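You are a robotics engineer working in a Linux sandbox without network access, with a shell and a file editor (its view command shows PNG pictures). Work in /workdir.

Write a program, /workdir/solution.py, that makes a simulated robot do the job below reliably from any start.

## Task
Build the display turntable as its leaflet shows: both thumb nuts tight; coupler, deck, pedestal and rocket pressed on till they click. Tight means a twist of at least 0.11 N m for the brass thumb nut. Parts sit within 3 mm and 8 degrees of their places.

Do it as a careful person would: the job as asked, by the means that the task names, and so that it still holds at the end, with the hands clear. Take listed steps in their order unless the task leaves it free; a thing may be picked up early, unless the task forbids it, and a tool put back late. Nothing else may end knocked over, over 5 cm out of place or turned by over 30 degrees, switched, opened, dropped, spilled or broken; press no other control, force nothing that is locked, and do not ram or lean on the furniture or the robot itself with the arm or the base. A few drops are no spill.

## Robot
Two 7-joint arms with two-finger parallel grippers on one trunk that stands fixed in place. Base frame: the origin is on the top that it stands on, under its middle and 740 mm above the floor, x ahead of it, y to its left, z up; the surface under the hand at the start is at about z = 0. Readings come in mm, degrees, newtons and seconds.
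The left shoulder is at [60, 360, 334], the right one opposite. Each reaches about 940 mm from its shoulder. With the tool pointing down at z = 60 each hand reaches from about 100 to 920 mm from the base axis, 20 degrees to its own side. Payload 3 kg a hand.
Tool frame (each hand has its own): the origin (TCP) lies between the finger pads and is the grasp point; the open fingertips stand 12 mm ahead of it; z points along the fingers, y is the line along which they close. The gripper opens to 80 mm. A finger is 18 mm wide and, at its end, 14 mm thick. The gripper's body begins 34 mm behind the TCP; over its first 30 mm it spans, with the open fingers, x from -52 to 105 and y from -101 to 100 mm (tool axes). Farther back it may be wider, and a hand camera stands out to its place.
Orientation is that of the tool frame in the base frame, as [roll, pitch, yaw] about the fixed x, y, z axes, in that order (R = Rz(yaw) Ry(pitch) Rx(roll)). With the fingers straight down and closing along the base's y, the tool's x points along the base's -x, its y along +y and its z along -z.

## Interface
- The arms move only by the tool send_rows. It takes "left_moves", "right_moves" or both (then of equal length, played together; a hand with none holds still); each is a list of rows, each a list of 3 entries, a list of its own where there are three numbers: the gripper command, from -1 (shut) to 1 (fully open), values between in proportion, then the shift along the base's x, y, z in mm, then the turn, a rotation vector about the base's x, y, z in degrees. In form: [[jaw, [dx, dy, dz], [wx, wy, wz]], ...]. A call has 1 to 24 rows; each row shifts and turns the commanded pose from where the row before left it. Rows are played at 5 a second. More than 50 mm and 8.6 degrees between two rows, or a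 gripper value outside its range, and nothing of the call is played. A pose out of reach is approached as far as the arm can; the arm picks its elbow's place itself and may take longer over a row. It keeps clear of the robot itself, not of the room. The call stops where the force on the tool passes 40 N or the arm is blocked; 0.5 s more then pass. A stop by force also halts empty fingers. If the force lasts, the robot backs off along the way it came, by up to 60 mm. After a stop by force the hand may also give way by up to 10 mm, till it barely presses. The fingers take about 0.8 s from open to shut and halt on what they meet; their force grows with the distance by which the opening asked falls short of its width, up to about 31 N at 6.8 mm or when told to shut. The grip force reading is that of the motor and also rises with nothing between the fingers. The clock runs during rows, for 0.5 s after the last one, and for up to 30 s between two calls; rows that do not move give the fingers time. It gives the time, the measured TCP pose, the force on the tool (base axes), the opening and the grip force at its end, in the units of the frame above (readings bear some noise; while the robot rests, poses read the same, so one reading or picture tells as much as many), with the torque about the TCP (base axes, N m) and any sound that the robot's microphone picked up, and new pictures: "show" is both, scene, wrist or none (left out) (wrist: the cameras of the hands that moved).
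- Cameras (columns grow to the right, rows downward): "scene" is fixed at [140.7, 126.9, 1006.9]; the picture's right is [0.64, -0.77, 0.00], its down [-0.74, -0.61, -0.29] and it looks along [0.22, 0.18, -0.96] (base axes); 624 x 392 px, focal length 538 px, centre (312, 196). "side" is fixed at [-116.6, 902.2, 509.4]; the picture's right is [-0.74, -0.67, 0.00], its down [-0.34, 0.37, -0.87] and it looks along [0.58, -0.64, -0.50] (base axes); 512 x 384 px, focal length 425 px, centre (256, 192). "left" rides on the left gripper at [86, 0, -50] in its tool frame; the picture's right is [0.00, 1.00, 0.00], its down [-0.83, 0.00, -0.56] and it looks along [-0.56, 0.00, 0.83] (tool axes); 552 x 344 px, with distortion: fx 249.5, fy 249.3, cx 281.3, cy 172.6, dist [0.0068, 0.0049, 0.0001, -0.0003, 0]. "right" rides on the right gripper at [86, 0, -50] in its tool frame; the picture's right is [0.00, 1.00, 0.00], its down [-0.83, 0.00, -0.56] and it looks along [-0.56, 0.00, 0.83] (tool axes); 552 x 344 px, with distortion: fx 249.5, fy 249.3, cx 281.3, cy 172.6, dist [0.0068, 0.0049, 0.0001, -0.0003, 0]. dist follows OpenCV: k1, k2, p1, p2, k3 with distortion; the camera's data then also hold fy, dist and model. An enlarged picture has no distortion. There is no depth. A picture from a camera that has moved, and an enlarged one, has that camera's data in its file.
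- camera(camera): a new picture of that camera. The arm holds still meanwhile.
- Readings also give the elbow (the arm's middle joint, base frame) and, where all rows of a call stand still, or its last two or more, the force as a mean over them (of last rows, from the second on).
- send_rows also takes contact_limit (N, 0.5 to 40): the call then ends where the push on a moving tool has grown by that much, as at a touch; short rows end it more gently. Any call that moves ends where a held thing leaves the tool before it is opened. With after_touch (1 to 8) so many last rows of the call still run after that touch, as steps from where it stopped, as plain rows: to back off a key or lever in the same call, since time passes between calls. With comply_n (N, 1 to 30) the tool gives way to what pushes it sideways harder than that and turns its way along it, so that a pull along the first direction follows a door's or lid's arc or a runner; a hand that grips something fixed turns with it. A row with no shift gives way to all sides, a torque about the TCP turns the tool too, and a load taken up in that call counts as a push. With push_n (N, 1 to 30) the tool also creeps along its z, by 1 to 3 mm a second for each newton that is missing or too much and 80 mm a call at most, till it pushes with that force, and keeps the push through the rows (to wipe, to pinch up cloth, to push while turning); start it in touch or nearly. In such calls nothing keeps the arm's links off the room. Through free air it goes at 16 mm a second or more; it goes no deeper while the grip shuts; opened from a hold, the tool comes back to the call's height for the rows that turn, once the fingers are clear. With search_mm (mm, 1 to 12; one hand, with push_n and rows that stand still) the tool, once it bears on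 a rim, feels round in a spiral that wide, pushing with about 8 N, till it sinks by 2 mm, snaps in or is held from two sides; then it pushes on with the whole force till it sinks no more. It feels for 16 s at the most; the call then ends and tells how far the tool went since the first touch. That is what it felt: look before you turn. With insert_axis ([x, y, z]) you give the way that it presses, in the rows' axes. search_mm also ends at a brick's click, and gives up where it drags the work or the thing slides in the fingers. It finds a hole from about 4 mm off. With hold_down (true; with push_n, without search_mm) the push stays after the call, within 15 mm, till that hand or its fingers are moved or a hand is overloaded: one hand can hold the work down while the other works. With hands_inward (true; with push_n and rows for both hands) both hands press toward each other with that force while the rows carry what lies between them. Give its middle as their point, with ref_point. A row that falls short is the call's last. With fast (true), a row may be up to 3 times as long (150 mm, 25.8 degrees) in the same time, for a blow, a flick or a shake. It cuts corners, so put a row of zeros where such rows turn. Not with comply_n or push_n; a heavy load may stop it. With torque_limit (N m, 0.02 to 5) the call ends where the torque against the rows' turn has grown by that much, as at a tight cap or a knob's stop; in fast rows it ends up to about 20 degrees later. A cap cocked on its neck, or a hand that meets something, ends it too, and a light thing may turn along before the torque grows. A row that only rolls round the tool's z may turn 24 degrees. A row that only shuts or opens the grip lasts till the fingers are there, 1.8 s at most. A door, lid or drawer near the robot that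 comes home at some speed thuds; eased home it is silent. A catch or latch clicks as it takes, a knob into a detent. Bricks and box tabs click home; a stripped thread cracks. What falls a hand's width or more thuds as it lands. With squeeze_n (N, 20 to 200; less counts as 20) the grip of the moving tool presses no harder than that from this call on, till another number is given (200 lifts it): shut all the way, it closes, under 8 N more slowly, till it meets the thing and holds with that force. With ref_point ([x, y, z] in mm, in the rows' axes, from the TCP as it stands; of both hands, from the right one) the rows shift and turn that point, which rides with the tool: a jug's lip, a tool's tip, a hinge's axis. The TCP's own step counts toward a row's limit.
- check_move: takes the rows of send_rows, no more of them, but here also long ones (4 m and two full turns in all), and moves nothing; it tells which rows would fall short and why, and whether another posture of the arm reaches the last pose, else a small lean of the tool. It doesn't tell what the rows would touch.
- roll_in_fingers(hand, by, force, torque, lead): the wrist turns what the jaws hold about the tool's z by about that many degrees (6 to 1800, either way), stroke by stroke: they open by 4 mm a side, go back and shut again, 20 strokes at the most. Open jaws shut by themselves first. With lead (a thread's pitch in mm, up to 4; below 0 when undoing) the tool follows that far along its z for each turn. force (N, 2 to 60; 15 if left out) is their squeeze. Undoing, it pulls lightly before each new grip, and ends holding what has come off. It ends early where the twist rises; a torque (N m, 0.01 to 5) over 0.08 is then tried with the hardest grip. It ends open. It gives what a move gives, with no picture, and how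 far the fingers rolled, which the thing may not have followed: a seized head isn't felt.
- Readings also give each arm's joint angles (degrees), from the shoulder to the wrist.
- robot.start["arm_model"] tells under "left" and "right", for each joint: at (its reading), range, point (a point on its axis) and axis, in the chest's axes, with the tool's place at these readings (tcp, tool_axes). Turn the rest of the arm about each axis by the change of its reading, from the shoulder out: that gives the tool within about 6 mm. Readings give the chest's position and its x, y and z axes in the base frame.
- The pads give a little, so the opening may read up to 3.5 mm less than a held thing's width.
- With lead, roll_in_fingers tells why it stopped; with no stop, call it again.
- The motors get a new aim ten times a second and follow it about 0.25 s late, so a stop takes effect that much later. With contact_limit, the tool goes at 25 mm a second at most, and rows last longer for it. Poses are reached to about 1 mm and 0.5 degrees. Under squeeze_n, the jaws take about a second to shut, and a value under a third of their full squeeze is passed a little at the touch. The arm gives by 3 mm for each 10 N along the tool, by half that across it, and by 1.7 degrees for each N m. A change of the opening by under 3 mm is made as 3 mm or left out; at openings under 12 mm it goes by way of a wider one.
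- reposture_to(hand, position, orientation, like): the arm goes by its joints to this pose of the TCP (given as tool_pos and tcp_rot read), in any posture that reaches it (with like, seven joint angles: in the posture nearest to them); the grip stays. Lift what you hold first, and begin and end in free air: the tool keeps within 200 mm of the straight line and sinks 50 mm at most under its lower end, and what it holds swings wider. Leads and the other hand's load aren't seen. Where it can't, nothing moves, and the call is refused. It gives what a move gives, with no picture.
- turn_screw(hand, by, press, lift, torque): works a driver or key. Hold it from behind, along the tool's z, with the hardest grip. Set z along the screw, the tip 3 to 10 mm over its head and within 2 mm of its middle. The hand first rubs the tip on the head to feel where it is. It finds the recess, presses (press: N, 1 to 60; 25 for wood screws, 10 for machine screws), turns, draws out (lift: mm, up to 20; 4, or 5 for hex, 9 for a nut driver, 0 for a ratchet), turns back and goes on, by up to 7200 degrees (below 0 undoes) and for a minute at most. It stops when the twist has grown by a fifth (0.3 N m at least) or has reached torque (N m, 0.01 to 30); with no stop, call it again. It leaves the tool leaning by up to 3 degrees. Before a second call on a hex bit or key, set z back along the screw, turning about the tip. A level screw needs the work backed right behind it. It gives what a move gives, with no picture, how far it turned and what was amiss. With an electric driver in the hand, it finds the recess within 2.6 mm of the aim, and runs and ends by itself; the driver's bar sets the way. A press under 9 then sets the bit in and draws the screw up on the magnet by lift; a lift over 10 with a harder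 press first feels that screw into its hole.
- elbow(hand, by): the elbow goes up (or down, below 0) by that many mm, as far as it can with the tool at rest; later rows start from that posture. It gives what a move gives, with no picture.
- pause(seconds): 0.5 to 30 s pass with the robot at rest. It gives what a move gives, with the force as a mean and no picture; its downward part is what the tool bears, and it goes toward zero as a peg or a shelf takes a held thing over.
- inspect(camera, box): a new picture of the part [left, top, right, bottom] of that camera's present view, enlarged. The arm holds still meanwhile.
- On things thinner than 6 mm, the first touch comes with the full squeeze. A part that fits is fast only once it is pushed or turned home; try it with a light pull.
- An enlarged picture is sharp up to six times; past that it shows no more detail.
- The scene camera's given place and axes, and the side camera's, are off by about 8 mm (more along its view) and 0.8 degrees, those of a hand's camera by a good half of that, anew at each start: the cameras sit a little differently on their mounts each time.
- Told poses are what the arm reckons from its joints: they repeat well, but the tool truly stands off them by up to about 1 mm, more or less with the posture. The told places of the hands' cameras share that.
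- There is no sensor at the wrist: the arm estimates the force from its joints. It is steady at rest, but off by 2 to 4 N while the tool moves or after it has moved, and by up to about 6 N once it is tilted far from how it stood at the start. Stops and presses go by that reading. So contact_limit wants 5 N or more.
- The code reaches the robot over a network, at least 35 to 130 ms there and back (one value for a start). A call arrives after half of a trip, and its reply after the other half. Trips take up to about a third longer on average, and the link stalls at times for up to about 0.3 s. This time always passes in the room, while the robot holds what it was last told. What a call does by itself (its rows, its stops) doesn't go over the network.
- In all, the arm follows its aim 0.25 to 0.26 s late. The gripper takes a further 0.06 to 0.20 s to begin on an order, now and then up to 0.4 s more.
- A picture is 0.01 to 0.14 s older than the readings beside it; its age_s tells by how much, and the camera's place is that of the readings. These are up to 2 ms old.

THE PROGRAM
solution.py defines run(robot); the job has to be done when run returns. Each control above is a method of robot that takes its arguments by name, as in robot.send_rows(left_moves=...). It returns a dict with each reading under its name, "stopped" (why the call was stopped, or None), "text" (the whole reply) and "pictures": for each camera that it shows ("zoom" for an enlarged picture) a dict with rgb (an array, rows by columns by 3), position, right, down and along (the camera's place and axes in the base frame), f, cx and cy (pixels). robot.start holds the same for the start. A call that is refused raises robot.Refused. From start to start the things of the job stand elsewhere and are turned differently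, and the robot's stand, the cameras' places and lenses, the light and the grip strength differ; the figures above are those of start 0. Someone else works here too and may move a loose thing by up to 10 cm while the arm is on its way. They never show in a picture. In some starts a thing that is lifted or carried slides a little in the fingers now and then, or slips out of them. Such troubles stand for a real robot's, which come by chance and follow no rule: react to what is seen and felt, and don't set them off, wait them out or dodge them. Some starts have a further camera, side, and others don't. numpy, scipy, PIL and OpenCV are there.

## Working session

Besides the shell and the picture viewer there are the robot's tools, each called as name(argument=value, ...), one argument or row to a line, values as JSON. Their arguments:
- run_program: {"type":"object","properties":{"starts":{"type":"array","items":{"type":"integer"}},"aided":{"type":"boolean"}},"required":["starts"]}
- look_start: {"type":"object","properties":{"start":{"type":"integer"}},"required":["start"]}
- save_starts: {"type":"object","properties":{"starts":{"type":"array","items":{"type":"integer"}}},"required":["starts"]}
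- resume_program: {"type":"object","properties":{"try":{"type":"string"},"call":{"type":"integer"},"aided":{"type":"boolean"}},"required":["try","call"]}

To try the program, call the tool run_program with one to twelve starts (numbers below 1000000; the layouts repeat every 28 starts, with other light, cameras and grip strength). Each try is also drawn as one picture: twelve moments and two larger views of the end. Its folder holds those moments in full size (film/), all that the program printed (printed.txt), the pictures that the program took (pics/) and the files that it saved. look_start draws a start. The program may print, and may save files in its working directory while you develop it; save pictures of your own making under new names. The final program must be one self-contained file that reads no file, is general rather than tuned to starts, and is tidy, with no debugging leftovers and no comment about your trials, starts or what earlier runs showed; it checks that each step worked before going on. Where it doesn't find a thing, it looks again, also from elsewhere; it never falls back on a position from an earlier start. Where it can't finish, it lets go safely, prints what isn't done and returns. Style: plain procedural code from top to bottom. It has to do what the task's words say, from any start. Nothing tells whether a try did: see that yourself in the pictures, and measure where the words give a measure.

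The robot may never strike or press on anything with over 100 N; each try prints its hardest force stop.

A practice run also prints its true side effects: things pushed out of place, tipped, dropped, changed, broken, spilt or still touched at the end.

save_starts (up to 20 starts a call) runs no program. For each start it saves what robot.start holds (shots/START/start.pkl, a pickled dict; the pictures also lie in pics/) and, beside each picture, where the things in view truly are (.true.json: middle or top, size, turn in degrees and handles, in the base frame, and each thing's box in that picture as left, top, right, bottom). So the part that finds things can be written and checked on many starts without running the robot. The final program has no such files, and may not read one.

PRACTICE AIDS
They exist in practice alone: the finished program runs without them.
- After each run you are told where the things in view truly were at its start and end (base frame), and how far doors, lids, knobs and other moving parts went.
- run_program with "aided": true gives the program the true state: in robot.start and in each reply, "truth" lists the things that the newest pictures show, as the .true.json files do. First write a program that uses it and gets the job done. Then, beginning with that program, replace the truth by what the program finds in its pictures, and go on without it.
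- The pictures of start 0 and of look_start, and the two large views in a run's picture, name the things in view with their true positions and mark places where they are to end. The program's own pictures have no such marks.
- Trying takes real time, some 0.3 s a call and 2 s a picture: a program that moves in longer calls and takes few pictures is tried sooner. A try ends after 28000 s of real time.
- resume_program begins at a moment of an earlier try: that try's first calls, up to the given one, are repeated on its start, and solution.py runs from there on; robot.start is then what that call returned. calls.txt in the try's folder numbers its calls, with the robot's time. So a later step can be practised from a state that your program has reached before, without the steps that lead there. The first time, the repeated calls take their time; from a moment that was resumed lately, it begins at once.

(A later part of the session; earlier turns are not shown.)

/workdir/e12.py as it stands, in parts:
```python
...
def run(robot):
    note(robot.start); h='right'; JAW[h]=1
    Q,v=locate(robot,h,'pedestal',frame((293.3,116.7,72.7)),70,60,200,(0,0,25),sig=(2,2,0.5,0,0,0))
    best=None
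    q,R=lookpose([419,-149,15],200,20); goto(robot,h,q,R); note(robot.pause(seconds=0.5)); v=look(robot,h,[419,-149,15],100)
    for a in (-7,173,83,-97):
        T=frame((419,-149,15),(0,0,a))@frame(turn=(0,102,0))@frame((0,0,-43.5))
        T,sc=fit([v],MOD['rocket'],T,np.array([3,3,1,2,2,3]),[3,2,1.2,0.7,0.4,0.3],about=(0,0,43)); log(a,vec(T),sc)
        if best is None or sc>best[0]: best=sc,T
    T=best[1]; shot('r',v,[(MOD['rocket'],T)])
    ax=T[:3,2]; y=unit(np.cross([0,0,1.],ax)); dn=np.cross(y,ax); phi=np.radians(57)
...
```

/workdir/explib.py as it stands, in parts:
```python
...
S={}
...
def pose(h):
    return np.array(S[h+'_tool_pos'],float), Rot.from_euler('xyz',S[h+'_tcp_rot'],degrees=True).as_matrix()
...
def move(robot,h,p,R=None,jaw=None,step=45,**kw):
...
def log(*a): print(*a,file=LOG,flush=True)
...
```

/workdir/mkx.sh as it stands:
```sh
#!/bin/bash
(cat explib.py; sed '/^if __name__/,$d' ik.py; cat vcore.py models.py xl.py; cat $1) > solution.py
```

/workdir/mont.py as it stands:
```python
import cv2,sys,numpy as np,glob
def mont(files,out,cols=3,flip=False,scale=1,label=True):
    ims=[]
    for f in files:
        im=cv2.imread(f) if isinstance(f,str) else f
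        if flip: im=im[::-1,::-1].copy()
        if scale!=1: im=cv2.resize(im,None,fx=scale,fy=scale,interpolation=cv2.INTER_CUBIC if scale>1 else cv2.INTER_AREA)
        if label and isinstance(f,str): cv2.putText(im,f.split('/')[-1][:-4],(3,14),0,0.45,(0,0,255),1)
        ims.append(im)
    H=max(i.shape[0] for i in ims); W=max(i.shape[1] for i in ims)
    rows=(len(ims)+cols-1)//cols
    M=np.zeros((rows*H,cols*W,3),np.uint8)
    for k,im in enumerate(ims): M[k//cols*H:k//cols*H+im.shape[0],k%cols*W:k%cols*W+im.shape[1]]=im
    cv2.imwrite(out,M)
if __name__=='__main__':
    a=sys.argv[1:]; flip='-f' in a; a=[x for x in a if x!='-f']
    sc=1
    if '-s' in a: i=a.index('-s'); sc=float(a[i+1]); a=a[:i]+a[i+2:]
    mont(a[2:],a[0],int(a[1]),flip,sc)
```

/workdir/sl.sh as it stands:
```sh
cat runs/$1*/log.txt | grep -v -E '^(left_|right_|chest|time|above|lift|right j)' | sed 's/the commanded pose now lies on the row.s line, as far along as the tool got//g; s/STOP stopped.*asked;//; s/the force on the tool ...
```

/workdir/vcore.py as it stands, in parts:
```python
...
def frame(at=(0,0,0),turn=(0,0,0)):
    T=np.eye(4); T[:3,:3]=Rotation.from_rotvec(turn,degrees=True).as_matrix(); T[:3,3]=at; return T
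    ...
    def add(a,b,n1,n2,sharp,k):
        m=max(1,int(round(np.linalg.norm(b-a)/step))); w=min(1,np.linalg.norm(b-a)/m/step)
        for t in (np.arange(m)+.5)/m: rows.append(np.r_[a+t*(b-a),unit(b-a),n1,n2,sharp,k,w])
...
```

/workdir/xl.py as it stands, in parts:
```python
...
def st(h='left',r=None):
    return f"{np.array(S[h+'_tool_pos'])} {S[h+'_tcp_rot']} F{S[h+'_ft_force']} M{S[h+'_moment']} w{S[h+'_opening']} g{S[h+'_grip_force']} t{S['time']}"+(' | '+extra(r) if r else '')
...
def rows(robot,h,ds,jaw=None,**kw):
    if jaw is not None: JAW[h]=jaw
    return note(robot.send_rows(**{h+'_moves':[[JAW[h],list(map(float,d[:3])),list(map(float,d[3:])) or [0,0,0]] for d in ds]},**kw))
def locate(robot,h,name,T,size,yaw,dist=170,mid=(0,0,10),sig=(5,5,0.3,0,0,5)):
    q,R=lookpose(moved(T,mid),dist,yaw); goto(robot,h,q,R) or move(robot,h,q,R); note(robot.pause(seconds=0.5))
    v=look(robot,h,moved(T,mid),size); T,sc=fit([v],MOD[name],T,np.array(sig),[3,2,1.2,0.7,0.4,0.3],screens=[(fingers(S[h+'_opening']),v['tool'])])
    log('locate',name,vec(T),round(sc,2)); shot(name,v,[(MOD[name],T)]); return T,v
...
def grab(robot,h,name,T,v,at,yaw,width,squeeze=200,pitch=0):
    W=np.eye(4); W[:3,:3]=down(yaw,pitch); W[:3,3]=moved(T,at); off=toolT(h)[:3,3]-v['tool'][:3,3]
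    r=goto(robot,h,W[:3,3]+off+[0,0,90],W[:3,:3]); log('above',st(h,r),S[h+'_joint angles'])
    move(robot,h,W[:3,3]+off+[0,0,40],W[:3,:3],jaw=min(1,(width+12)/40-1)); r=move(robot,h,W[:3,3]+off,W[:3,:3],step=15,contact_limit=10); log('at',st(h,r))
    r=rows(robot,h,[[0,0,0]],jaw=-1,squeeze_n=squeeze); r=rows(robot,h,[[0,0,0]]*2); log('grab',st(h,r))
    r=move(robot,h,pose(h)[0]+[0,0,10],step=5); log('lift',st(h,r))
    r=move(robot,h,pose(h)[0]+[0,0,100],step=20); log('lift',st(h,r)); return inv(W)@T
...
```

View /workdir/v/m.png

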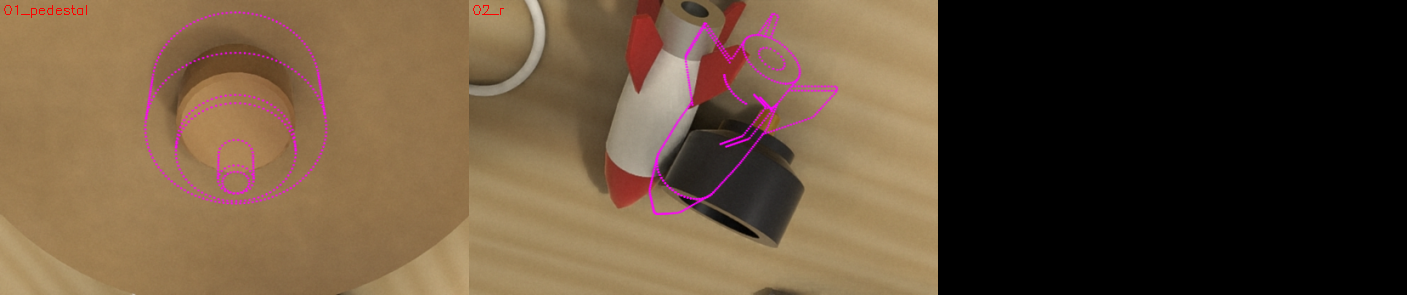

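```bash
cd /workdir
python3 - <<'E'
import json,glob,collections
c=collections.Counter()
for s in range(28):
    n=set()
    for f in glob.glob(f'/workdir/shots/{s}/pics/*.true.json'):
        for t in json.load(open(f))['things']: n.add((t['name'],tuple(t['size'])))
    c.update(n)
for k,v in sorted(c.items()): print(v,k)
E
python3 mont.py v/m.png 7 -s 0.4 $(for s in $(seq 0 27); do echo shots/$s/pics/000_scene.png; done); awk '$2>628 && $2<660' runs/026_start26/calls.txt | tr '\n' ';'
```

```text
329 628.5 s send_rows;330 628.6 s camera;331 630.4 s send_rows;332 632.3 s send_rows;333 632.4 s camera;334 634.0 s reposture_to;335 635.0 s pause;336 635.1 s inspect;337 636.1 s reposture_to;338 637.1 s send_rows;339 639.2 s send_rows;340 640.9 s send_rows;341 641.9 s send_rows;342 642.8 s send_rows;343 644.4 s send_rows;344 645.4 s send_rows;345 646.8 s reposture_to;346 647.8 s pause;347 647.9 s inspect;348 648.0 s inspect;349 649.2 s send_rows;350 649.3 s inspect;351 652.0 s send_rows;352 652.0 s camera;353 653.4 s send_rows;354 653.5 s camera;355 654.9 s send_rows;356 654.9 s camera;357 656.3 s send_rows;358 656.3 s camera;359 657.7 s send_rows;360 657.8 s camera;361 659.1 s send_rows;362 659.2 s camera;Traceback (most recent call last):
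  File "<stdin>", line 6, in <module>
KeyError: 'size'
```

View /workdir/v/m.png

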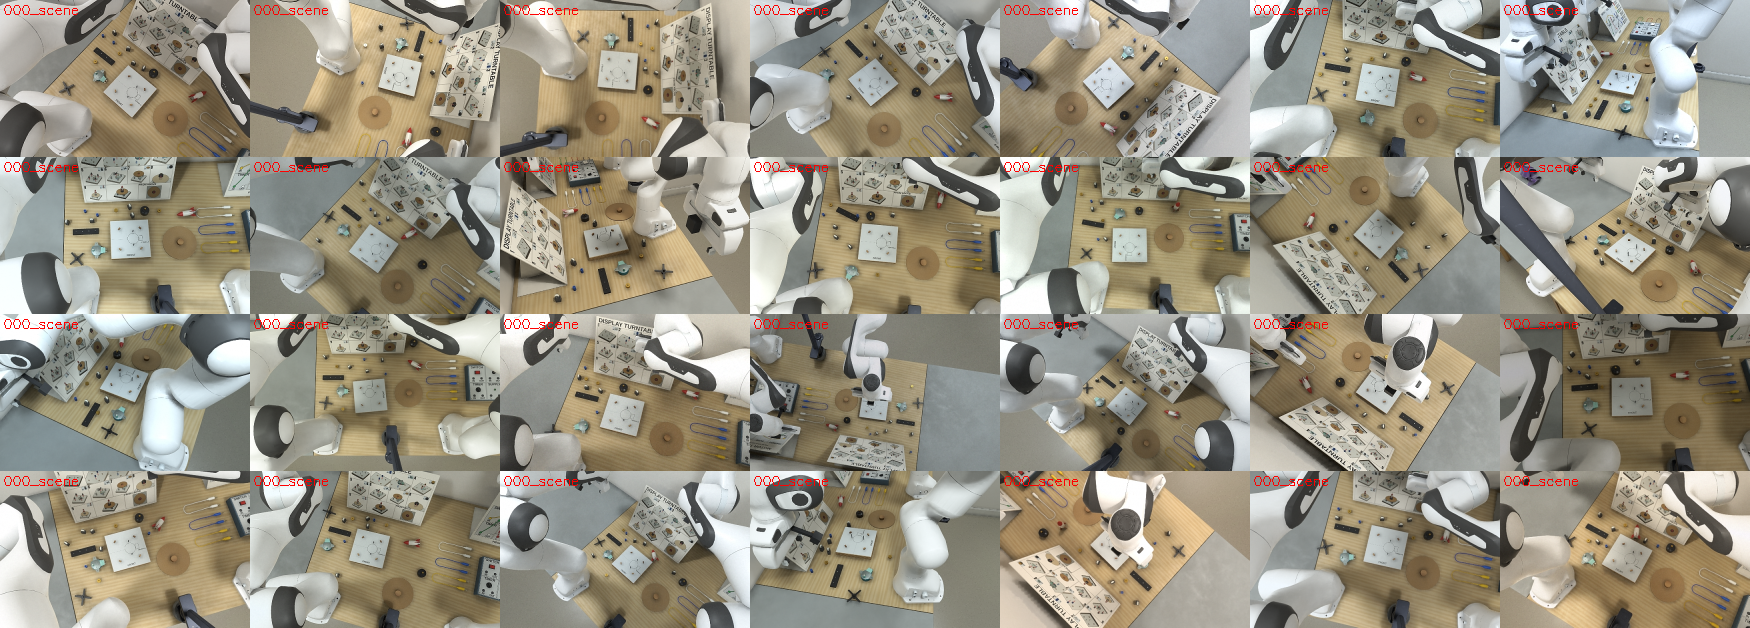

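```bash
cd /workdir; python3 - <<'E'
s=open('e12.py').read()
s=s.replace("    Q,v=locate(robot,h,'pedestal',frame((293.3","""    PL=frame((294.3,117.2,-0.1),(0,0,-93))
    P,v=locate(robot,h,'pedestal',frame((391,-66,0)),70,60,200); G=grab(robot,h,'pedestal',P,v,(0,0,15),60,44); assert S[h+'_opening']>5
    p=pose(h)[0]; move(robot,h,[294,117,p[2]],step=25); move(robot,h,[294,117,107],step=10); assert S[h+'_opening']>5
    r=rows(robot,h,[[0,0,0]]*3,push_n=28,search_mm=4); log('ped',st(h,r))
    rows(robot,h,[[0,0,0]],jaw=0.4); move(robot,h,pose(h)[0]+[0,0,100],step=25,jaw=1)
    Q,v=locate(robot,h,'pedestal',frame((293.3""")
open('e12.py','w').write(s)
E
./mkx.sh e12.py
```

```text
(no output)
```

resume_program(
  try="026_start26",
  call=333,
  aided=true,
)

```text
start 26: the program ran to its end; ended at 705 s after 49 calls; force stops 0; side effects: none; picture: runs/028_start26/film.png
truly, at the start (base frame, mm): square turntable plinth middle [290.0, 120.0, 28.0], turned -90.0 degrees; teal gear motor middle [204.0, 287.0, 18.0], turned -74.0 degrees; nylon spacer middle [426.0, 386.0, 10.0], turned 93.0 degrees; nylon spacer middle [385.0, 270.0, 10.0], turned -149.0 degrees; roller post middle [378.0, 379.0, 21.0], turned -93.0 degrees; roller post middle [422.0, 168.0, 21.0], turned -78.0 degrees; roller post middle [445.0, 37.0, 21.0], turned -68.0 degrees; roller post middle [411.0, 74.0, 21.0], turned -83.0 degrees; brass thumb nut middle [364.0, 1.0, 7.0], turned -84.0 degrees; brass thumb nut middle [426.0, 332.0, 7.0], turned -22.0 degrees; cross coupler middle [229.0, 405.0, 13.0], turned -153.0 degrees; round card deck middle [211.0, -76.0, 10.0], turned 93.0 degrees; round pedestal middle [391.0, -66.0, 21.0], turned 81.0 degrees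; model rocket middle [419.0, -149.0, 15.0], turned -7.0 degrees; turntable leaflet middle [584.0, 120.0, 133.0], turned -90.0 degrees; pin rack middle [340.0, 325.0, 7.0], turned -90.0 degrees
truly, at the end (base frame, mm): square turntable plinth middle [295.0, 113.0, 28.0], turned -91.0 degrees; teal gear motor middle [294.0, 88.0, 46.0], turned -92.0 degrees; nylon spacer middle [327.0, 99.0, 37.0], turned 53.0 degrees; nylon spacer middle [263.0, 100.0, 37.0], turned 145.0 degrees; roller post middle [378.0, 379.0, 21.0], turned -93.0 degrees; roller post middle [343.0, 64.0, 48.0], turned -136.0 degrees; roller post middle [445.0, 37.0, 21.0], turned -68.0 degrees; roller post middle [411.0, 74.0, 21.0], turned -83.0 degrees; brass thumb nut middle [327.0, 98.0, 55.0], turned -76.0 degrees; brass thumb nut middle [264.0, 100.0, 55.0], turned -15.0 degrees; cross coupler middle [295.0, 113.0, 68.0], turned -92.0 degrees; round card deck middle [295.0, 113.0, 79.0], turned 95.0 degrees; round pedestal middle [295.0, 113.0, 93.0], turned 82.0 degrees; model rocket middle [295.0, 113.0, 146.0], turned -89.0 degrees; turntable leaflet middle [584.0, 120.0, 133.0], turned -90.0 degrees; pin rack middle [340.0, 325.0, 7.0], turned -90.0 degrees
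```

```bash
cd /workdir; bash sl.sh 028; python3 mont.py v/m.png 3 -s 0.85 runs/028_start26/0[2-9]_*.png
```

```text
locate pedestal [390.81 -66.26  -0.48  -0.    -0.    -0.68] 0.82
at [390.9 -66.8  14.1] [-180.0, 0.0, -120.0] F[-0.5, -0.6, 1.3] M[0.14, 0.0, 0.08] w55.8 g0.1 t638.6 | 
grab [391.  -66.8  14.2] [-180.0, 0.0, -120.0] F[-0.7, -0.7, 1.3] M[0.18, -0.01, 0.09] w43.7 g36.7 t641.3 | 
ped [293.2 116.5  87.1] [179.9, 0.1, -119.9] F[-1.3, -2.3, 4.3] M[0.03, 0.16, -0.08] w43.7 g37.5 t650.6 | the right tool went since the first touch: [-0.8, -0.9, -14.8]; heard: snap; stopped in row 3 (right hand): it sank and bears again, or is held from two sides; the commanded pose is now the measured one STOP stopped in row 3 (right hand): it sank and bears again, or is held from two sides; the
locate pedestal [293.66 116.87  72.15  -0.    -0.    -0.  ] 0.79
-7 [ 376.57 -143.68   22.74    6.45  101.14   -5.59] 0.7345643468378525
173 [ 461.36 -155.16   23.62 -135.76    9.19  110.61] 0.13403165482065119
83 [ 412.49 -189.37   23.95  -70.62   82.81   57.94] 0.07427614839725905
-97 [ 425.82 -105.67   25.38   85.44   74.9   -67.36] 0.10761275859559513
[[  -0.71    0.13   -0.69  422.74]
 [   0.09    0.99    0.09 -149.77]
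 [   0.7    -0.     -0.72   16.44]
 [   0.      0.      0.      1.  ]]
[ 423.3 -149.8  135.9] [180.0, -44.5, 172.3] F[-0.3, -2.5, 1.9] M[0.26, -0.15, -0.3] w79.7 g0.0 t660.1 |  [26.2, 19.7, -5.0, 124.2, 21.7, 78.1, 15.9]
at [ 422.6 -150.    17.4] [179.7, -43.9, 172.5] F[0.4, -2.1, 3.8] M[0.16, -0.16, -0.23] w38.4 g0.1 t663.3 | 
grab [ 422.6 -150.    17.4] [179.7, -43.9, 172.5] F[0.5, -2.0, 3.8] M[0.14, -0.16, -0.22] w23.8 g36.6 t665.2 | 
inhand rocket change [-0.18  0.05  1.17 -0.21  0.18 -0.15] 0.82
-93 [-0.04 -0.84 -0.54] 23
-3 [ 0.84 -0.04 -0.54] 32
87 [ 0.04  0.84 -0.54] 78
[293.4 113.4 219.9] [179.8, 57.2, -93.2] F[1.0, -0.3, 1.5] M[-0.11, -0.16, -0.06] w23.8 g37.1 t673.9 |  [39.9, 0.8, 22.7, 141.9, 128.9, 26.4, -146.0]
inhand rocket change [ 0.01 -0.06 -0.03 -0.03 -0.04  0.09] 0.79
ped [293.63 117.21  72.23  -0.    -0.    -0.  ] 0.7982347639356139
err [ 0.19  0.06 15.93  0.09 -0.03  0.04] [('pedestal', [293.0, 117.0, 93.0], 81.0, 0), ('rocket', [294.0, 116.0, 163.0], -93.0, 0)]
down [293.8 113.7 151. ] [179.8, 57.3, -93.2] F[-0.2, -0.6, 1.7] M[0.09, 0.02, -0.33] w23.8 g36.7 t679.3 | stopped in row 10 (right hand): CONTACT;    [('rocket', [294.0, 117.0, 148.0], -93.0, 0)]
push 8 [294.3 111.9 149.9] [-178.7, 57.6, -91.4] F[5.8, 0.1, 5.2] M[0.4, -0.36, 0.01] w23.7 g36.8 t696.7 | the right tool went since the first touch: [0.6, -1.7, -0.6] [('rocket', [295.0, 115.0, 148.0], -90.0, 1)]
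push 14 [294.4 112.2 149.5] [-179.0, 57.7, -91.6] F[3.9, -1.1, 14.0] M[0.24, -0.25, -0.04] w23.7 g37.2 t698.3 |  [('rocket', [295.0, 115.0, 147.0], -89.0, 1)]
push 22 [294.7 111.8 148.9] [-178.8, 57.9, -91.5] F[2.7, -3.0, 22.6] M[0.22, -0.18, -0.11] w23.7 g36.9 t700.0 | heard: snap [('rocket', [295.0, 115.0, 146.0], -89.0, 1)]
push 30 [294.9 112.  148.8] [-178.7, 57.9, -91.4] F[1.7, -5.8, 29.0] M[0.15, -0.21, -0.12] w23.7 g36.8 t701.6 |  [('rocket', [295.0, 115.0, 146.0], -89.0, 1)]
[('plinth', [295.0, 113.0, 28.0], -91.0, 0), ('rocket', [295.0, 113.0, 146.0], -89.0, 0)]
382 705.2 s camera
```

View /workdir/v/m.png

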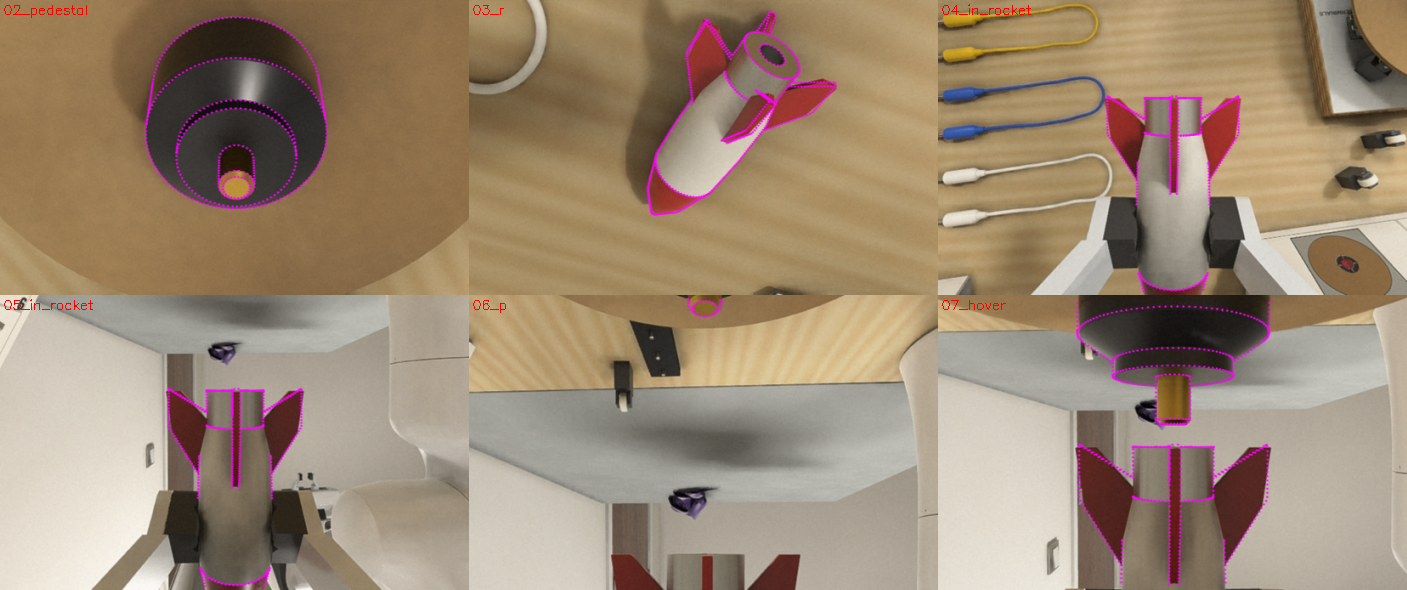

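```bash
cd /workdir && ls -la && cat vcore.py && cat models.py
```

```text
total 184
drwxr-xr-x  7 agent agent  4096 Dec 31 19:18 .
drwxr-xr-x 22 root  root   4096 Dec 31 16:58 ..
-rw-r--r--  1 agent agent  1673 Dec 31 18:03 e1.py
-rw-r--r--  1 agent agent   799 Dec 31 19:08 e10.py
-rw-r--r--  1 agent agent  2581 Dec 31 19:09 e11.py
-rw-r--r--  1 agent agent  3213 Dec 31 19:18 e12.py
-rw-r--r--  1 agent agent   938 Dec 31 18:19 e2.py
-rw-r--r--  1 agent agent   628 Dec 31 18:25 e3.py
-rw-r--r--  1 agent agent   544 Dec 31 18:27 e4.py
-rw-r--r--  1 agent agent   429 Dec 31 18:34 e5.py
-rw-r--r--  1 agent agent  1054 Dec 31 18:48 e6.py
-rw-r--r--  1 agent agent  1485 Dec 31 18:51 e7.py
-rw-r--r--  1 agent agent  1971 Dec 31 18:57 e8.py
-rw-r--r--  1 agent agent  1231 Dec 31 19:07 e9.py
-rw-r--r--  1 agent agent  2880 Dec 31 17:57 explib.py
-rw-r--r--  1 agent agent  1082 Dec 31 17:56 fix009.pkl
-rw-r--r--  1 agent agent  2517 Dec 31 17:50 ik.py
-rw-r--r--  1 agent agent   926 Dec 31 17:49 kin.py
-rwxr-xr-x  1 agent agent   111 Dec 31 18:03 mkx.sh
-rw-r--r--  1 agent agent  2059 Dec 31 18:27 models.py
-rw-r--r--  1 agent agent   937 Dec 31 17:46 mont.py
-rw-r--r--  1 agent agent  2265 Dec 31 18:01 parts.py
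drwxr-xr-x  2 agent agent  4096 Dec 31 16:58 pics
drwxr-xr-x 30 agent agent  4096 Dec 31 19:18 runs
-rw-r--r--  1 agent agent  3064 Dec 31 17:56 shapefit.py
drwxr-xr-x 30 agent agent  4096 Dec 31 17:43 shots
-rw-r--r--  1 agent agent   311 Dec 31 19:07 sl.sh
-rw-r--r--  1 agent agent 20273 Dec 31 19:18 solution.py
drwxr-xr-x  3 agent agent  4096 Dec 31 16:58 start0
-rw-r--r--  1 agent agent   669 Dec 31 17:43 summ.py
-rw-r--r--  1 agent agent  1429 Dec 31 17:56 t1.py
-rw-r--r--  1 agent agent  1561 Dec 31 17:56 t2.py
-rw-r--r--  1 agent agent   572 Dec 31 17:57 t3.py
-rw-r--r--  1 agent agent  1215 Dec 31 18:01 t4.py
-rw-r--r--  1 agent agent   249 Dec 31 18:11 t5.py
drwxr-xr-x  2 agent agent  4096 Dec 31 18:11 v
-rw-r--r--  1 agent agent  5395 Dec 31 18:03 vcore.py
-rw-r--r--  1 agent agent  4768 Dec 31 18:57 xl.py
import numpy as np, cv2
from scipy.spatial import ConvexHull
from scipy.spatial.transform import Rotation
from scipy.optimize import least_squares

def unit(v): 
    v=np.asarray(v,float); return v/np.linalg.norm(v,axis=-1,keepdims=True)
def frame(at=(0,0,0),turn=(0,0,0)):
    T=np.eye(4); T[:3,:3]=Rotation.from_rotvec(turn,degrees=True).as_matrix(); T[:3,3]=at; return T
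def moved(T,P): return np.asarray(P,float)@T[:3,:3].T+T[:3,3]
inv=np.linalg.inv
def box(x,y,z): return np.array([[a,b,c] for a in x for b in y for c in z],float)
def ring(r,z,at=(0,0),n=40):
    a=np.arange(n)*2*np.pi/n; r=r*2/(1+np.cos(np.pi/n))
    return np.c_[at[0]+r*np.cos(a),at[1]+r*np.sin(a),np.full(n,float(z))]
def lathe(profile,at=(0,0),n=40): return np.vstack([ring(r,z,at,n) for r,z in profile])
def model(solids,marks=(),step=1.0):
    rows=[];planes=[]
    def add(a,b,n1,n2,sharp,k):
        m=max(1,int(round(np.linalg.norm(b-a)/step))); w=min(1,np.linalg.norm(b-a)/m/step)
        for t in (np.arange(m)+.5)/m: rows.append(np.r_[a+t*(b-a),unit(b-a),n1,n2,sharp,k,w])
    for k,pts in enumerate(solids):
        h=ConvexHull(pts); N=h.equations[:,:3]
        planes.append(np.unique(h.equations.round(5),axis=0))
        for i,(tri,nb) in enumerate(zip(h.simplices,h.neighbors)):
            for c,j in enumerate(nb):
                if j>i and N[i]@N[j]<0.99999:
                    a,b=pts[np.delete(tri,c)]; add(a,b,N[i],N[j],N[i]@N[j]<0.8,k)
    for pts,n in marks:
        ns=np.broadcast_to(n,pts.shape)
        for a,b,m in zip(pts,np.roll(pts,-1,0),ns): add(a,b,m,m,True,-1)
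    r=np.array(rows)
    return dict(at=r[:,:3],way=r[:,3:6],n1=r[:,6:9],n2=r[:,9:12],sharp=r[:,12]>0,solid=r[:,13].astype(int),weight=r[:,14],planes=planes,solids=solids)
def hidden(m,P,eye):
    d=eye-P; P=P+0.4*unit(d); out=np.zeros(len(P),bool)
    for pl in m['planes']:
        s=P@pl[:,:3].T+pl[:,3]+0.03; v=d@pl[:,:3].T
        t=-s/np.where(abs(v)<1e-9,1e-9,v)
        out|=np.maximum(np.where(v<0,t,0).max(1),0)<np.minimum(np.where(v>=0,t,1).min(1),1)
    return out
def project(view,P):
    c=moved(inv(view['cam']),P); return c[...,:2]/c[...,2:]*view['f']+view['centre']
def outline(view,m,T,screens=()):
    eye=moved(inv(T),view['cam'][:3,3]); d=eye-m['at']
    f1,f2=(d*m['n1']).sum(1)>0,(d*m['n2']).sum(1)>0
    i=np.flatnonzero((f1!=f2)|(m['sharp']&f1&f2)); i=i[~hidden(m,m['at'][i],eye)]
    for s,U in screens: i=i[~hidden(s,moved(inv(U)@T,m['at'][i]),moved(inv(U),view['cam'][:3,3]))]
    u=project(view,moved(T,m['at'][i])); H,W=view['rgb'].shape[:2]
    ok=(u[:,0]>4)&(u[:,0]<W-5)&(u[:,1]>4)&(u[:,1]<H-5); i,u=i[ok],u[ok]
    t=project(view,moved(T,m['at'][i]+0.1*m['way'][i]))-u
    t=t/np.maximum(np.linalg.norm(t,axis=1,keepdims=True),1e-9)
    return i,u,np.c_[-t[:,1],t[:,0]]
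def sample(img,u):
    u=u.astype(np.float32); return cv2.remap(img,u[...,0],u[...,1],cv2.INTER_LINEAR,borderMode=cv2.BORDER_REPLICATE)
def edges(view,u,n,reach):
    s=np.arange(-reach-1.5,reach+1.6,0.5); t=np.c_[n[:,1],-n[:,0]]
    line=u[:,None]+s[None,:,None]*n[:,None]
    c=sum(sample(view['soft'],line+k*t[:,None]) for k in (-1.5,0,1.5))/3
    g=np.linalg.norm(c[:,4:]-c[:,:-4],axis=2); s=s[2:-2]
    peak=(g[:,1:-1]>=g[:,:-2])&(g[:,1:-1]>g[:,2:])
    k=1+np.argmax(peak*np.sqrt(np.minimum(g[:,1:-1],60))*np.exp(-0.7*(s[1:-1]/reach)**2),1); r=np.arange(len(u))
    a,b,c=g[r,k-1],g[r,k],g[r,k+1]
    off=s[k]+0.25*np.clip((a-c)/np.minimum(a-2*b+c,-1e-6),-1,1)
    return off,np.clip((b-3)/12,0,1)*peak[r,k-1]
def mkview(p,fix=np.eye(4)):
    T=np.eye(4); T[:3,:3]=Rotation.from_matrix(np.array([p['right'],p['down'],p['along']]).T).as_matrix(); T[:3,3]=p['position']
    return dict(told=T,cam=T@fix,f=p['f'],centre=np.array([p['cx'],p['cy']])-0.5,rgb=p['rgb'],soft=cv2.GaussianBlur(p['rgb'].astype(np.float32),(0,0),0.8))
def draw(view,items,scale=2,screens=()):
    im=cv2.resize(view['rgb'][:,:,::-1],None,fx=scale,fy=scale,interpolation=cv2.INTER_CUBIC)
    for m,T in items:
        i,u,n=outline(view,m,T,screens)
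        for a in (u+0.5)*scale-0.5: cv2.circle(im,(int(a[0]*16),int(a[1]*16)),10,(255,0,255),-1,cv2.LINE_AA,4)
    return im
def fit(views,m,T,sigma,reaches,axes=np.eye(3),about=(0,0,0),screens=()):
    """sigma: prior spread of shift (mm) and turn (deg) along axes, about a point of the model"""
    T=T.copy(); total=np.zeros(6); prior=1/np.maximum(sigma,1e-3)**2
    for reach in reaches:
        A,b,w,n_all=[],[],[],0; o=moved(T,about)
        for v in views:
            i,u,n=outline(v,m,T,screens)
            if len(i)==0: continue
            P=moved(T,m['at'][i]); c=moved(inv(v['cam']),P); k=v['f']/np.median(c[:,2])
            off,q=edges(v,u,n,max(2,reach*k))
            g=np.c_[n,-(n*c[:,:2]).sum(1)/c[:,2]]@v['cam'][:3,:3].T
            A.append(np.c_[g@axes,np.radians(np.cross(P-o,g))@axes]); b.append(off*c[:,2]/v['f']); w.append(q*m['weight'][i]); n_all+=m['weight'][i].sum()
        if not A: return T,0
        A,b,w=np.vstack(A),np.concatenate(b),np.concatenate(w); x=np.zeros(6); px=1/k
        for sc in (0.8,0.5,0.3,0.25):
            s=max(0.6*px,reach*sc); ww=w/(1+((b-A@x)/s)**2)**2/s**2*0.3
            x=np.linalg.solve(A.T@(A*ww[:,None])+np.diag(prior),A.T@(ww*b)-prior*total)
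        total+=x; R=frame(turn=axes@x[3:])[:3,:3]
        T[:3,3]=R@(T[:3,3]-o)+o+axes@x[:3]; T[:3,:3]=R@T[:3,:3]
    return T,float((w*(abs(b-A@x)<max(1.2*px,0.15))).sum()/n_all)
UP=np.array([0,0,1.])
def turned(P,a): return moved(frame(turn=(0,0,a)),P)
TOP=26.5
STUDS=[(14,31.5),(14,-31.5)]
MOD={}
MOD['plinth']=model([box((-88.8,88.8),(-88.8,88.8),(TOP-0.3,TOP))]+[lathe([(1.95,TOP),(1.95,55.7),(1.3,56.5)],s,16) for s in STUDS]+[turned(box((65,71),(-6,6),(TOP,TOP+8.8)),a) for a in (45,135,225,315)],step=1.2)
MOD['spacer']=model([lathe([(6.2,0),(6.2,19.5)])],[(ring(2.35,19.5,n=20),UP),(ring(2.35,0,n=20),-UP)],0.6)
MOD['nut']=model([lathe([(9,3.7),(9,12.5)]),lathe([(6,0),(6,3.7)])],[(ring(2.35,12.5,n=20),UP),(ring(2.35,0,n=20),-UP)],0.6)
MOD['post']=model([box((-10,10),(-7,7),(0,24)),moved(frame((0,0,33),(90,0,0)),lathe([(7,-3.25),(8,-2.25),(8,2.25),(7,3.25)]))]+[box((-4.8,4.8),(s*3.6,s*6.8),(24,36.5)) for s in (1,-1)],step=0.8)
MOD['pedestal']=model([lathe([(21.9,0),(21.9,21),(14,26.5)],n=64),lathe([(14,26.5),(14,30)]),lathe([(4,30),(4,40),(3,41)],n=24)])
MOD['deck']=model([lathe([(80,0),(80,4)],n=96),lathe([(15,4),(15,18.6)])],step=1.5)
MOD['coupler']=model([lathe([(8.4,0),(8.4,10.8)]),lathe([(10.4,10.8),(10.4,13.4)]),lathe([(4.9,13.4),(4.9,24.3),(3.7,25.5)])]+[turned(box((9,38),(-3.7,3.7),(10.8,13.4)),a) for a in (0,90,180,270)],step=0.8)
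MOD['motor']=model([lathe([(24,0),(24,19.5)],n=64),lathe([(5.1,19.5),(5.1,25.5)],(-14,0),24),lathe([(3.3,25.5),(3.3,34.7)],(-14,0),24),box((18.5,29.4),(-13.2,13.2),(0.6,18.4)),box((29.4,39.3),(-11.5,11.5),(4,18.4))]+[np.r_[lathe([(6.3,18),(6.3,19.55)],(0,s*31.5),24),box((-9.5,9.5),(s*21.3,),(18,19.55))] for s in (1,-1)],[(ring(2.37,19.55,(0,s*31.5),20),UP) for s in (1,-1)],0.8)
FIN=np.array([[x,y,z] for x,z in ((8,8.2),(22.1,-0.5),(22.1,12.2),(11,30)) for y in (-1,1)])
MOD['rocket']=model([lathe([(9.5,0),(9.5,11.6)],n=32),lathe([(9.5,11.6),(12.05,22),(12.55,40),(12.03,58)],n=32),lathe([(12.03,58),(7.86,74.8),(1.4,86.6)],n=32)]+[turned(FIN,a) for a in (0,90,180,270)],[(ring(4.33,0,n=20),-UP)])
def fingers(w):
    return model([box((-9.2,9.2),(s*(w/2-0.4),s*(w/2+15)),(-8,11.8)) for s in (1,-1)]+[box((-11,11),(s*(w/2+4),s*(w/2+27)),(-40,-8)) for s in (1,-1)],step=50)
```

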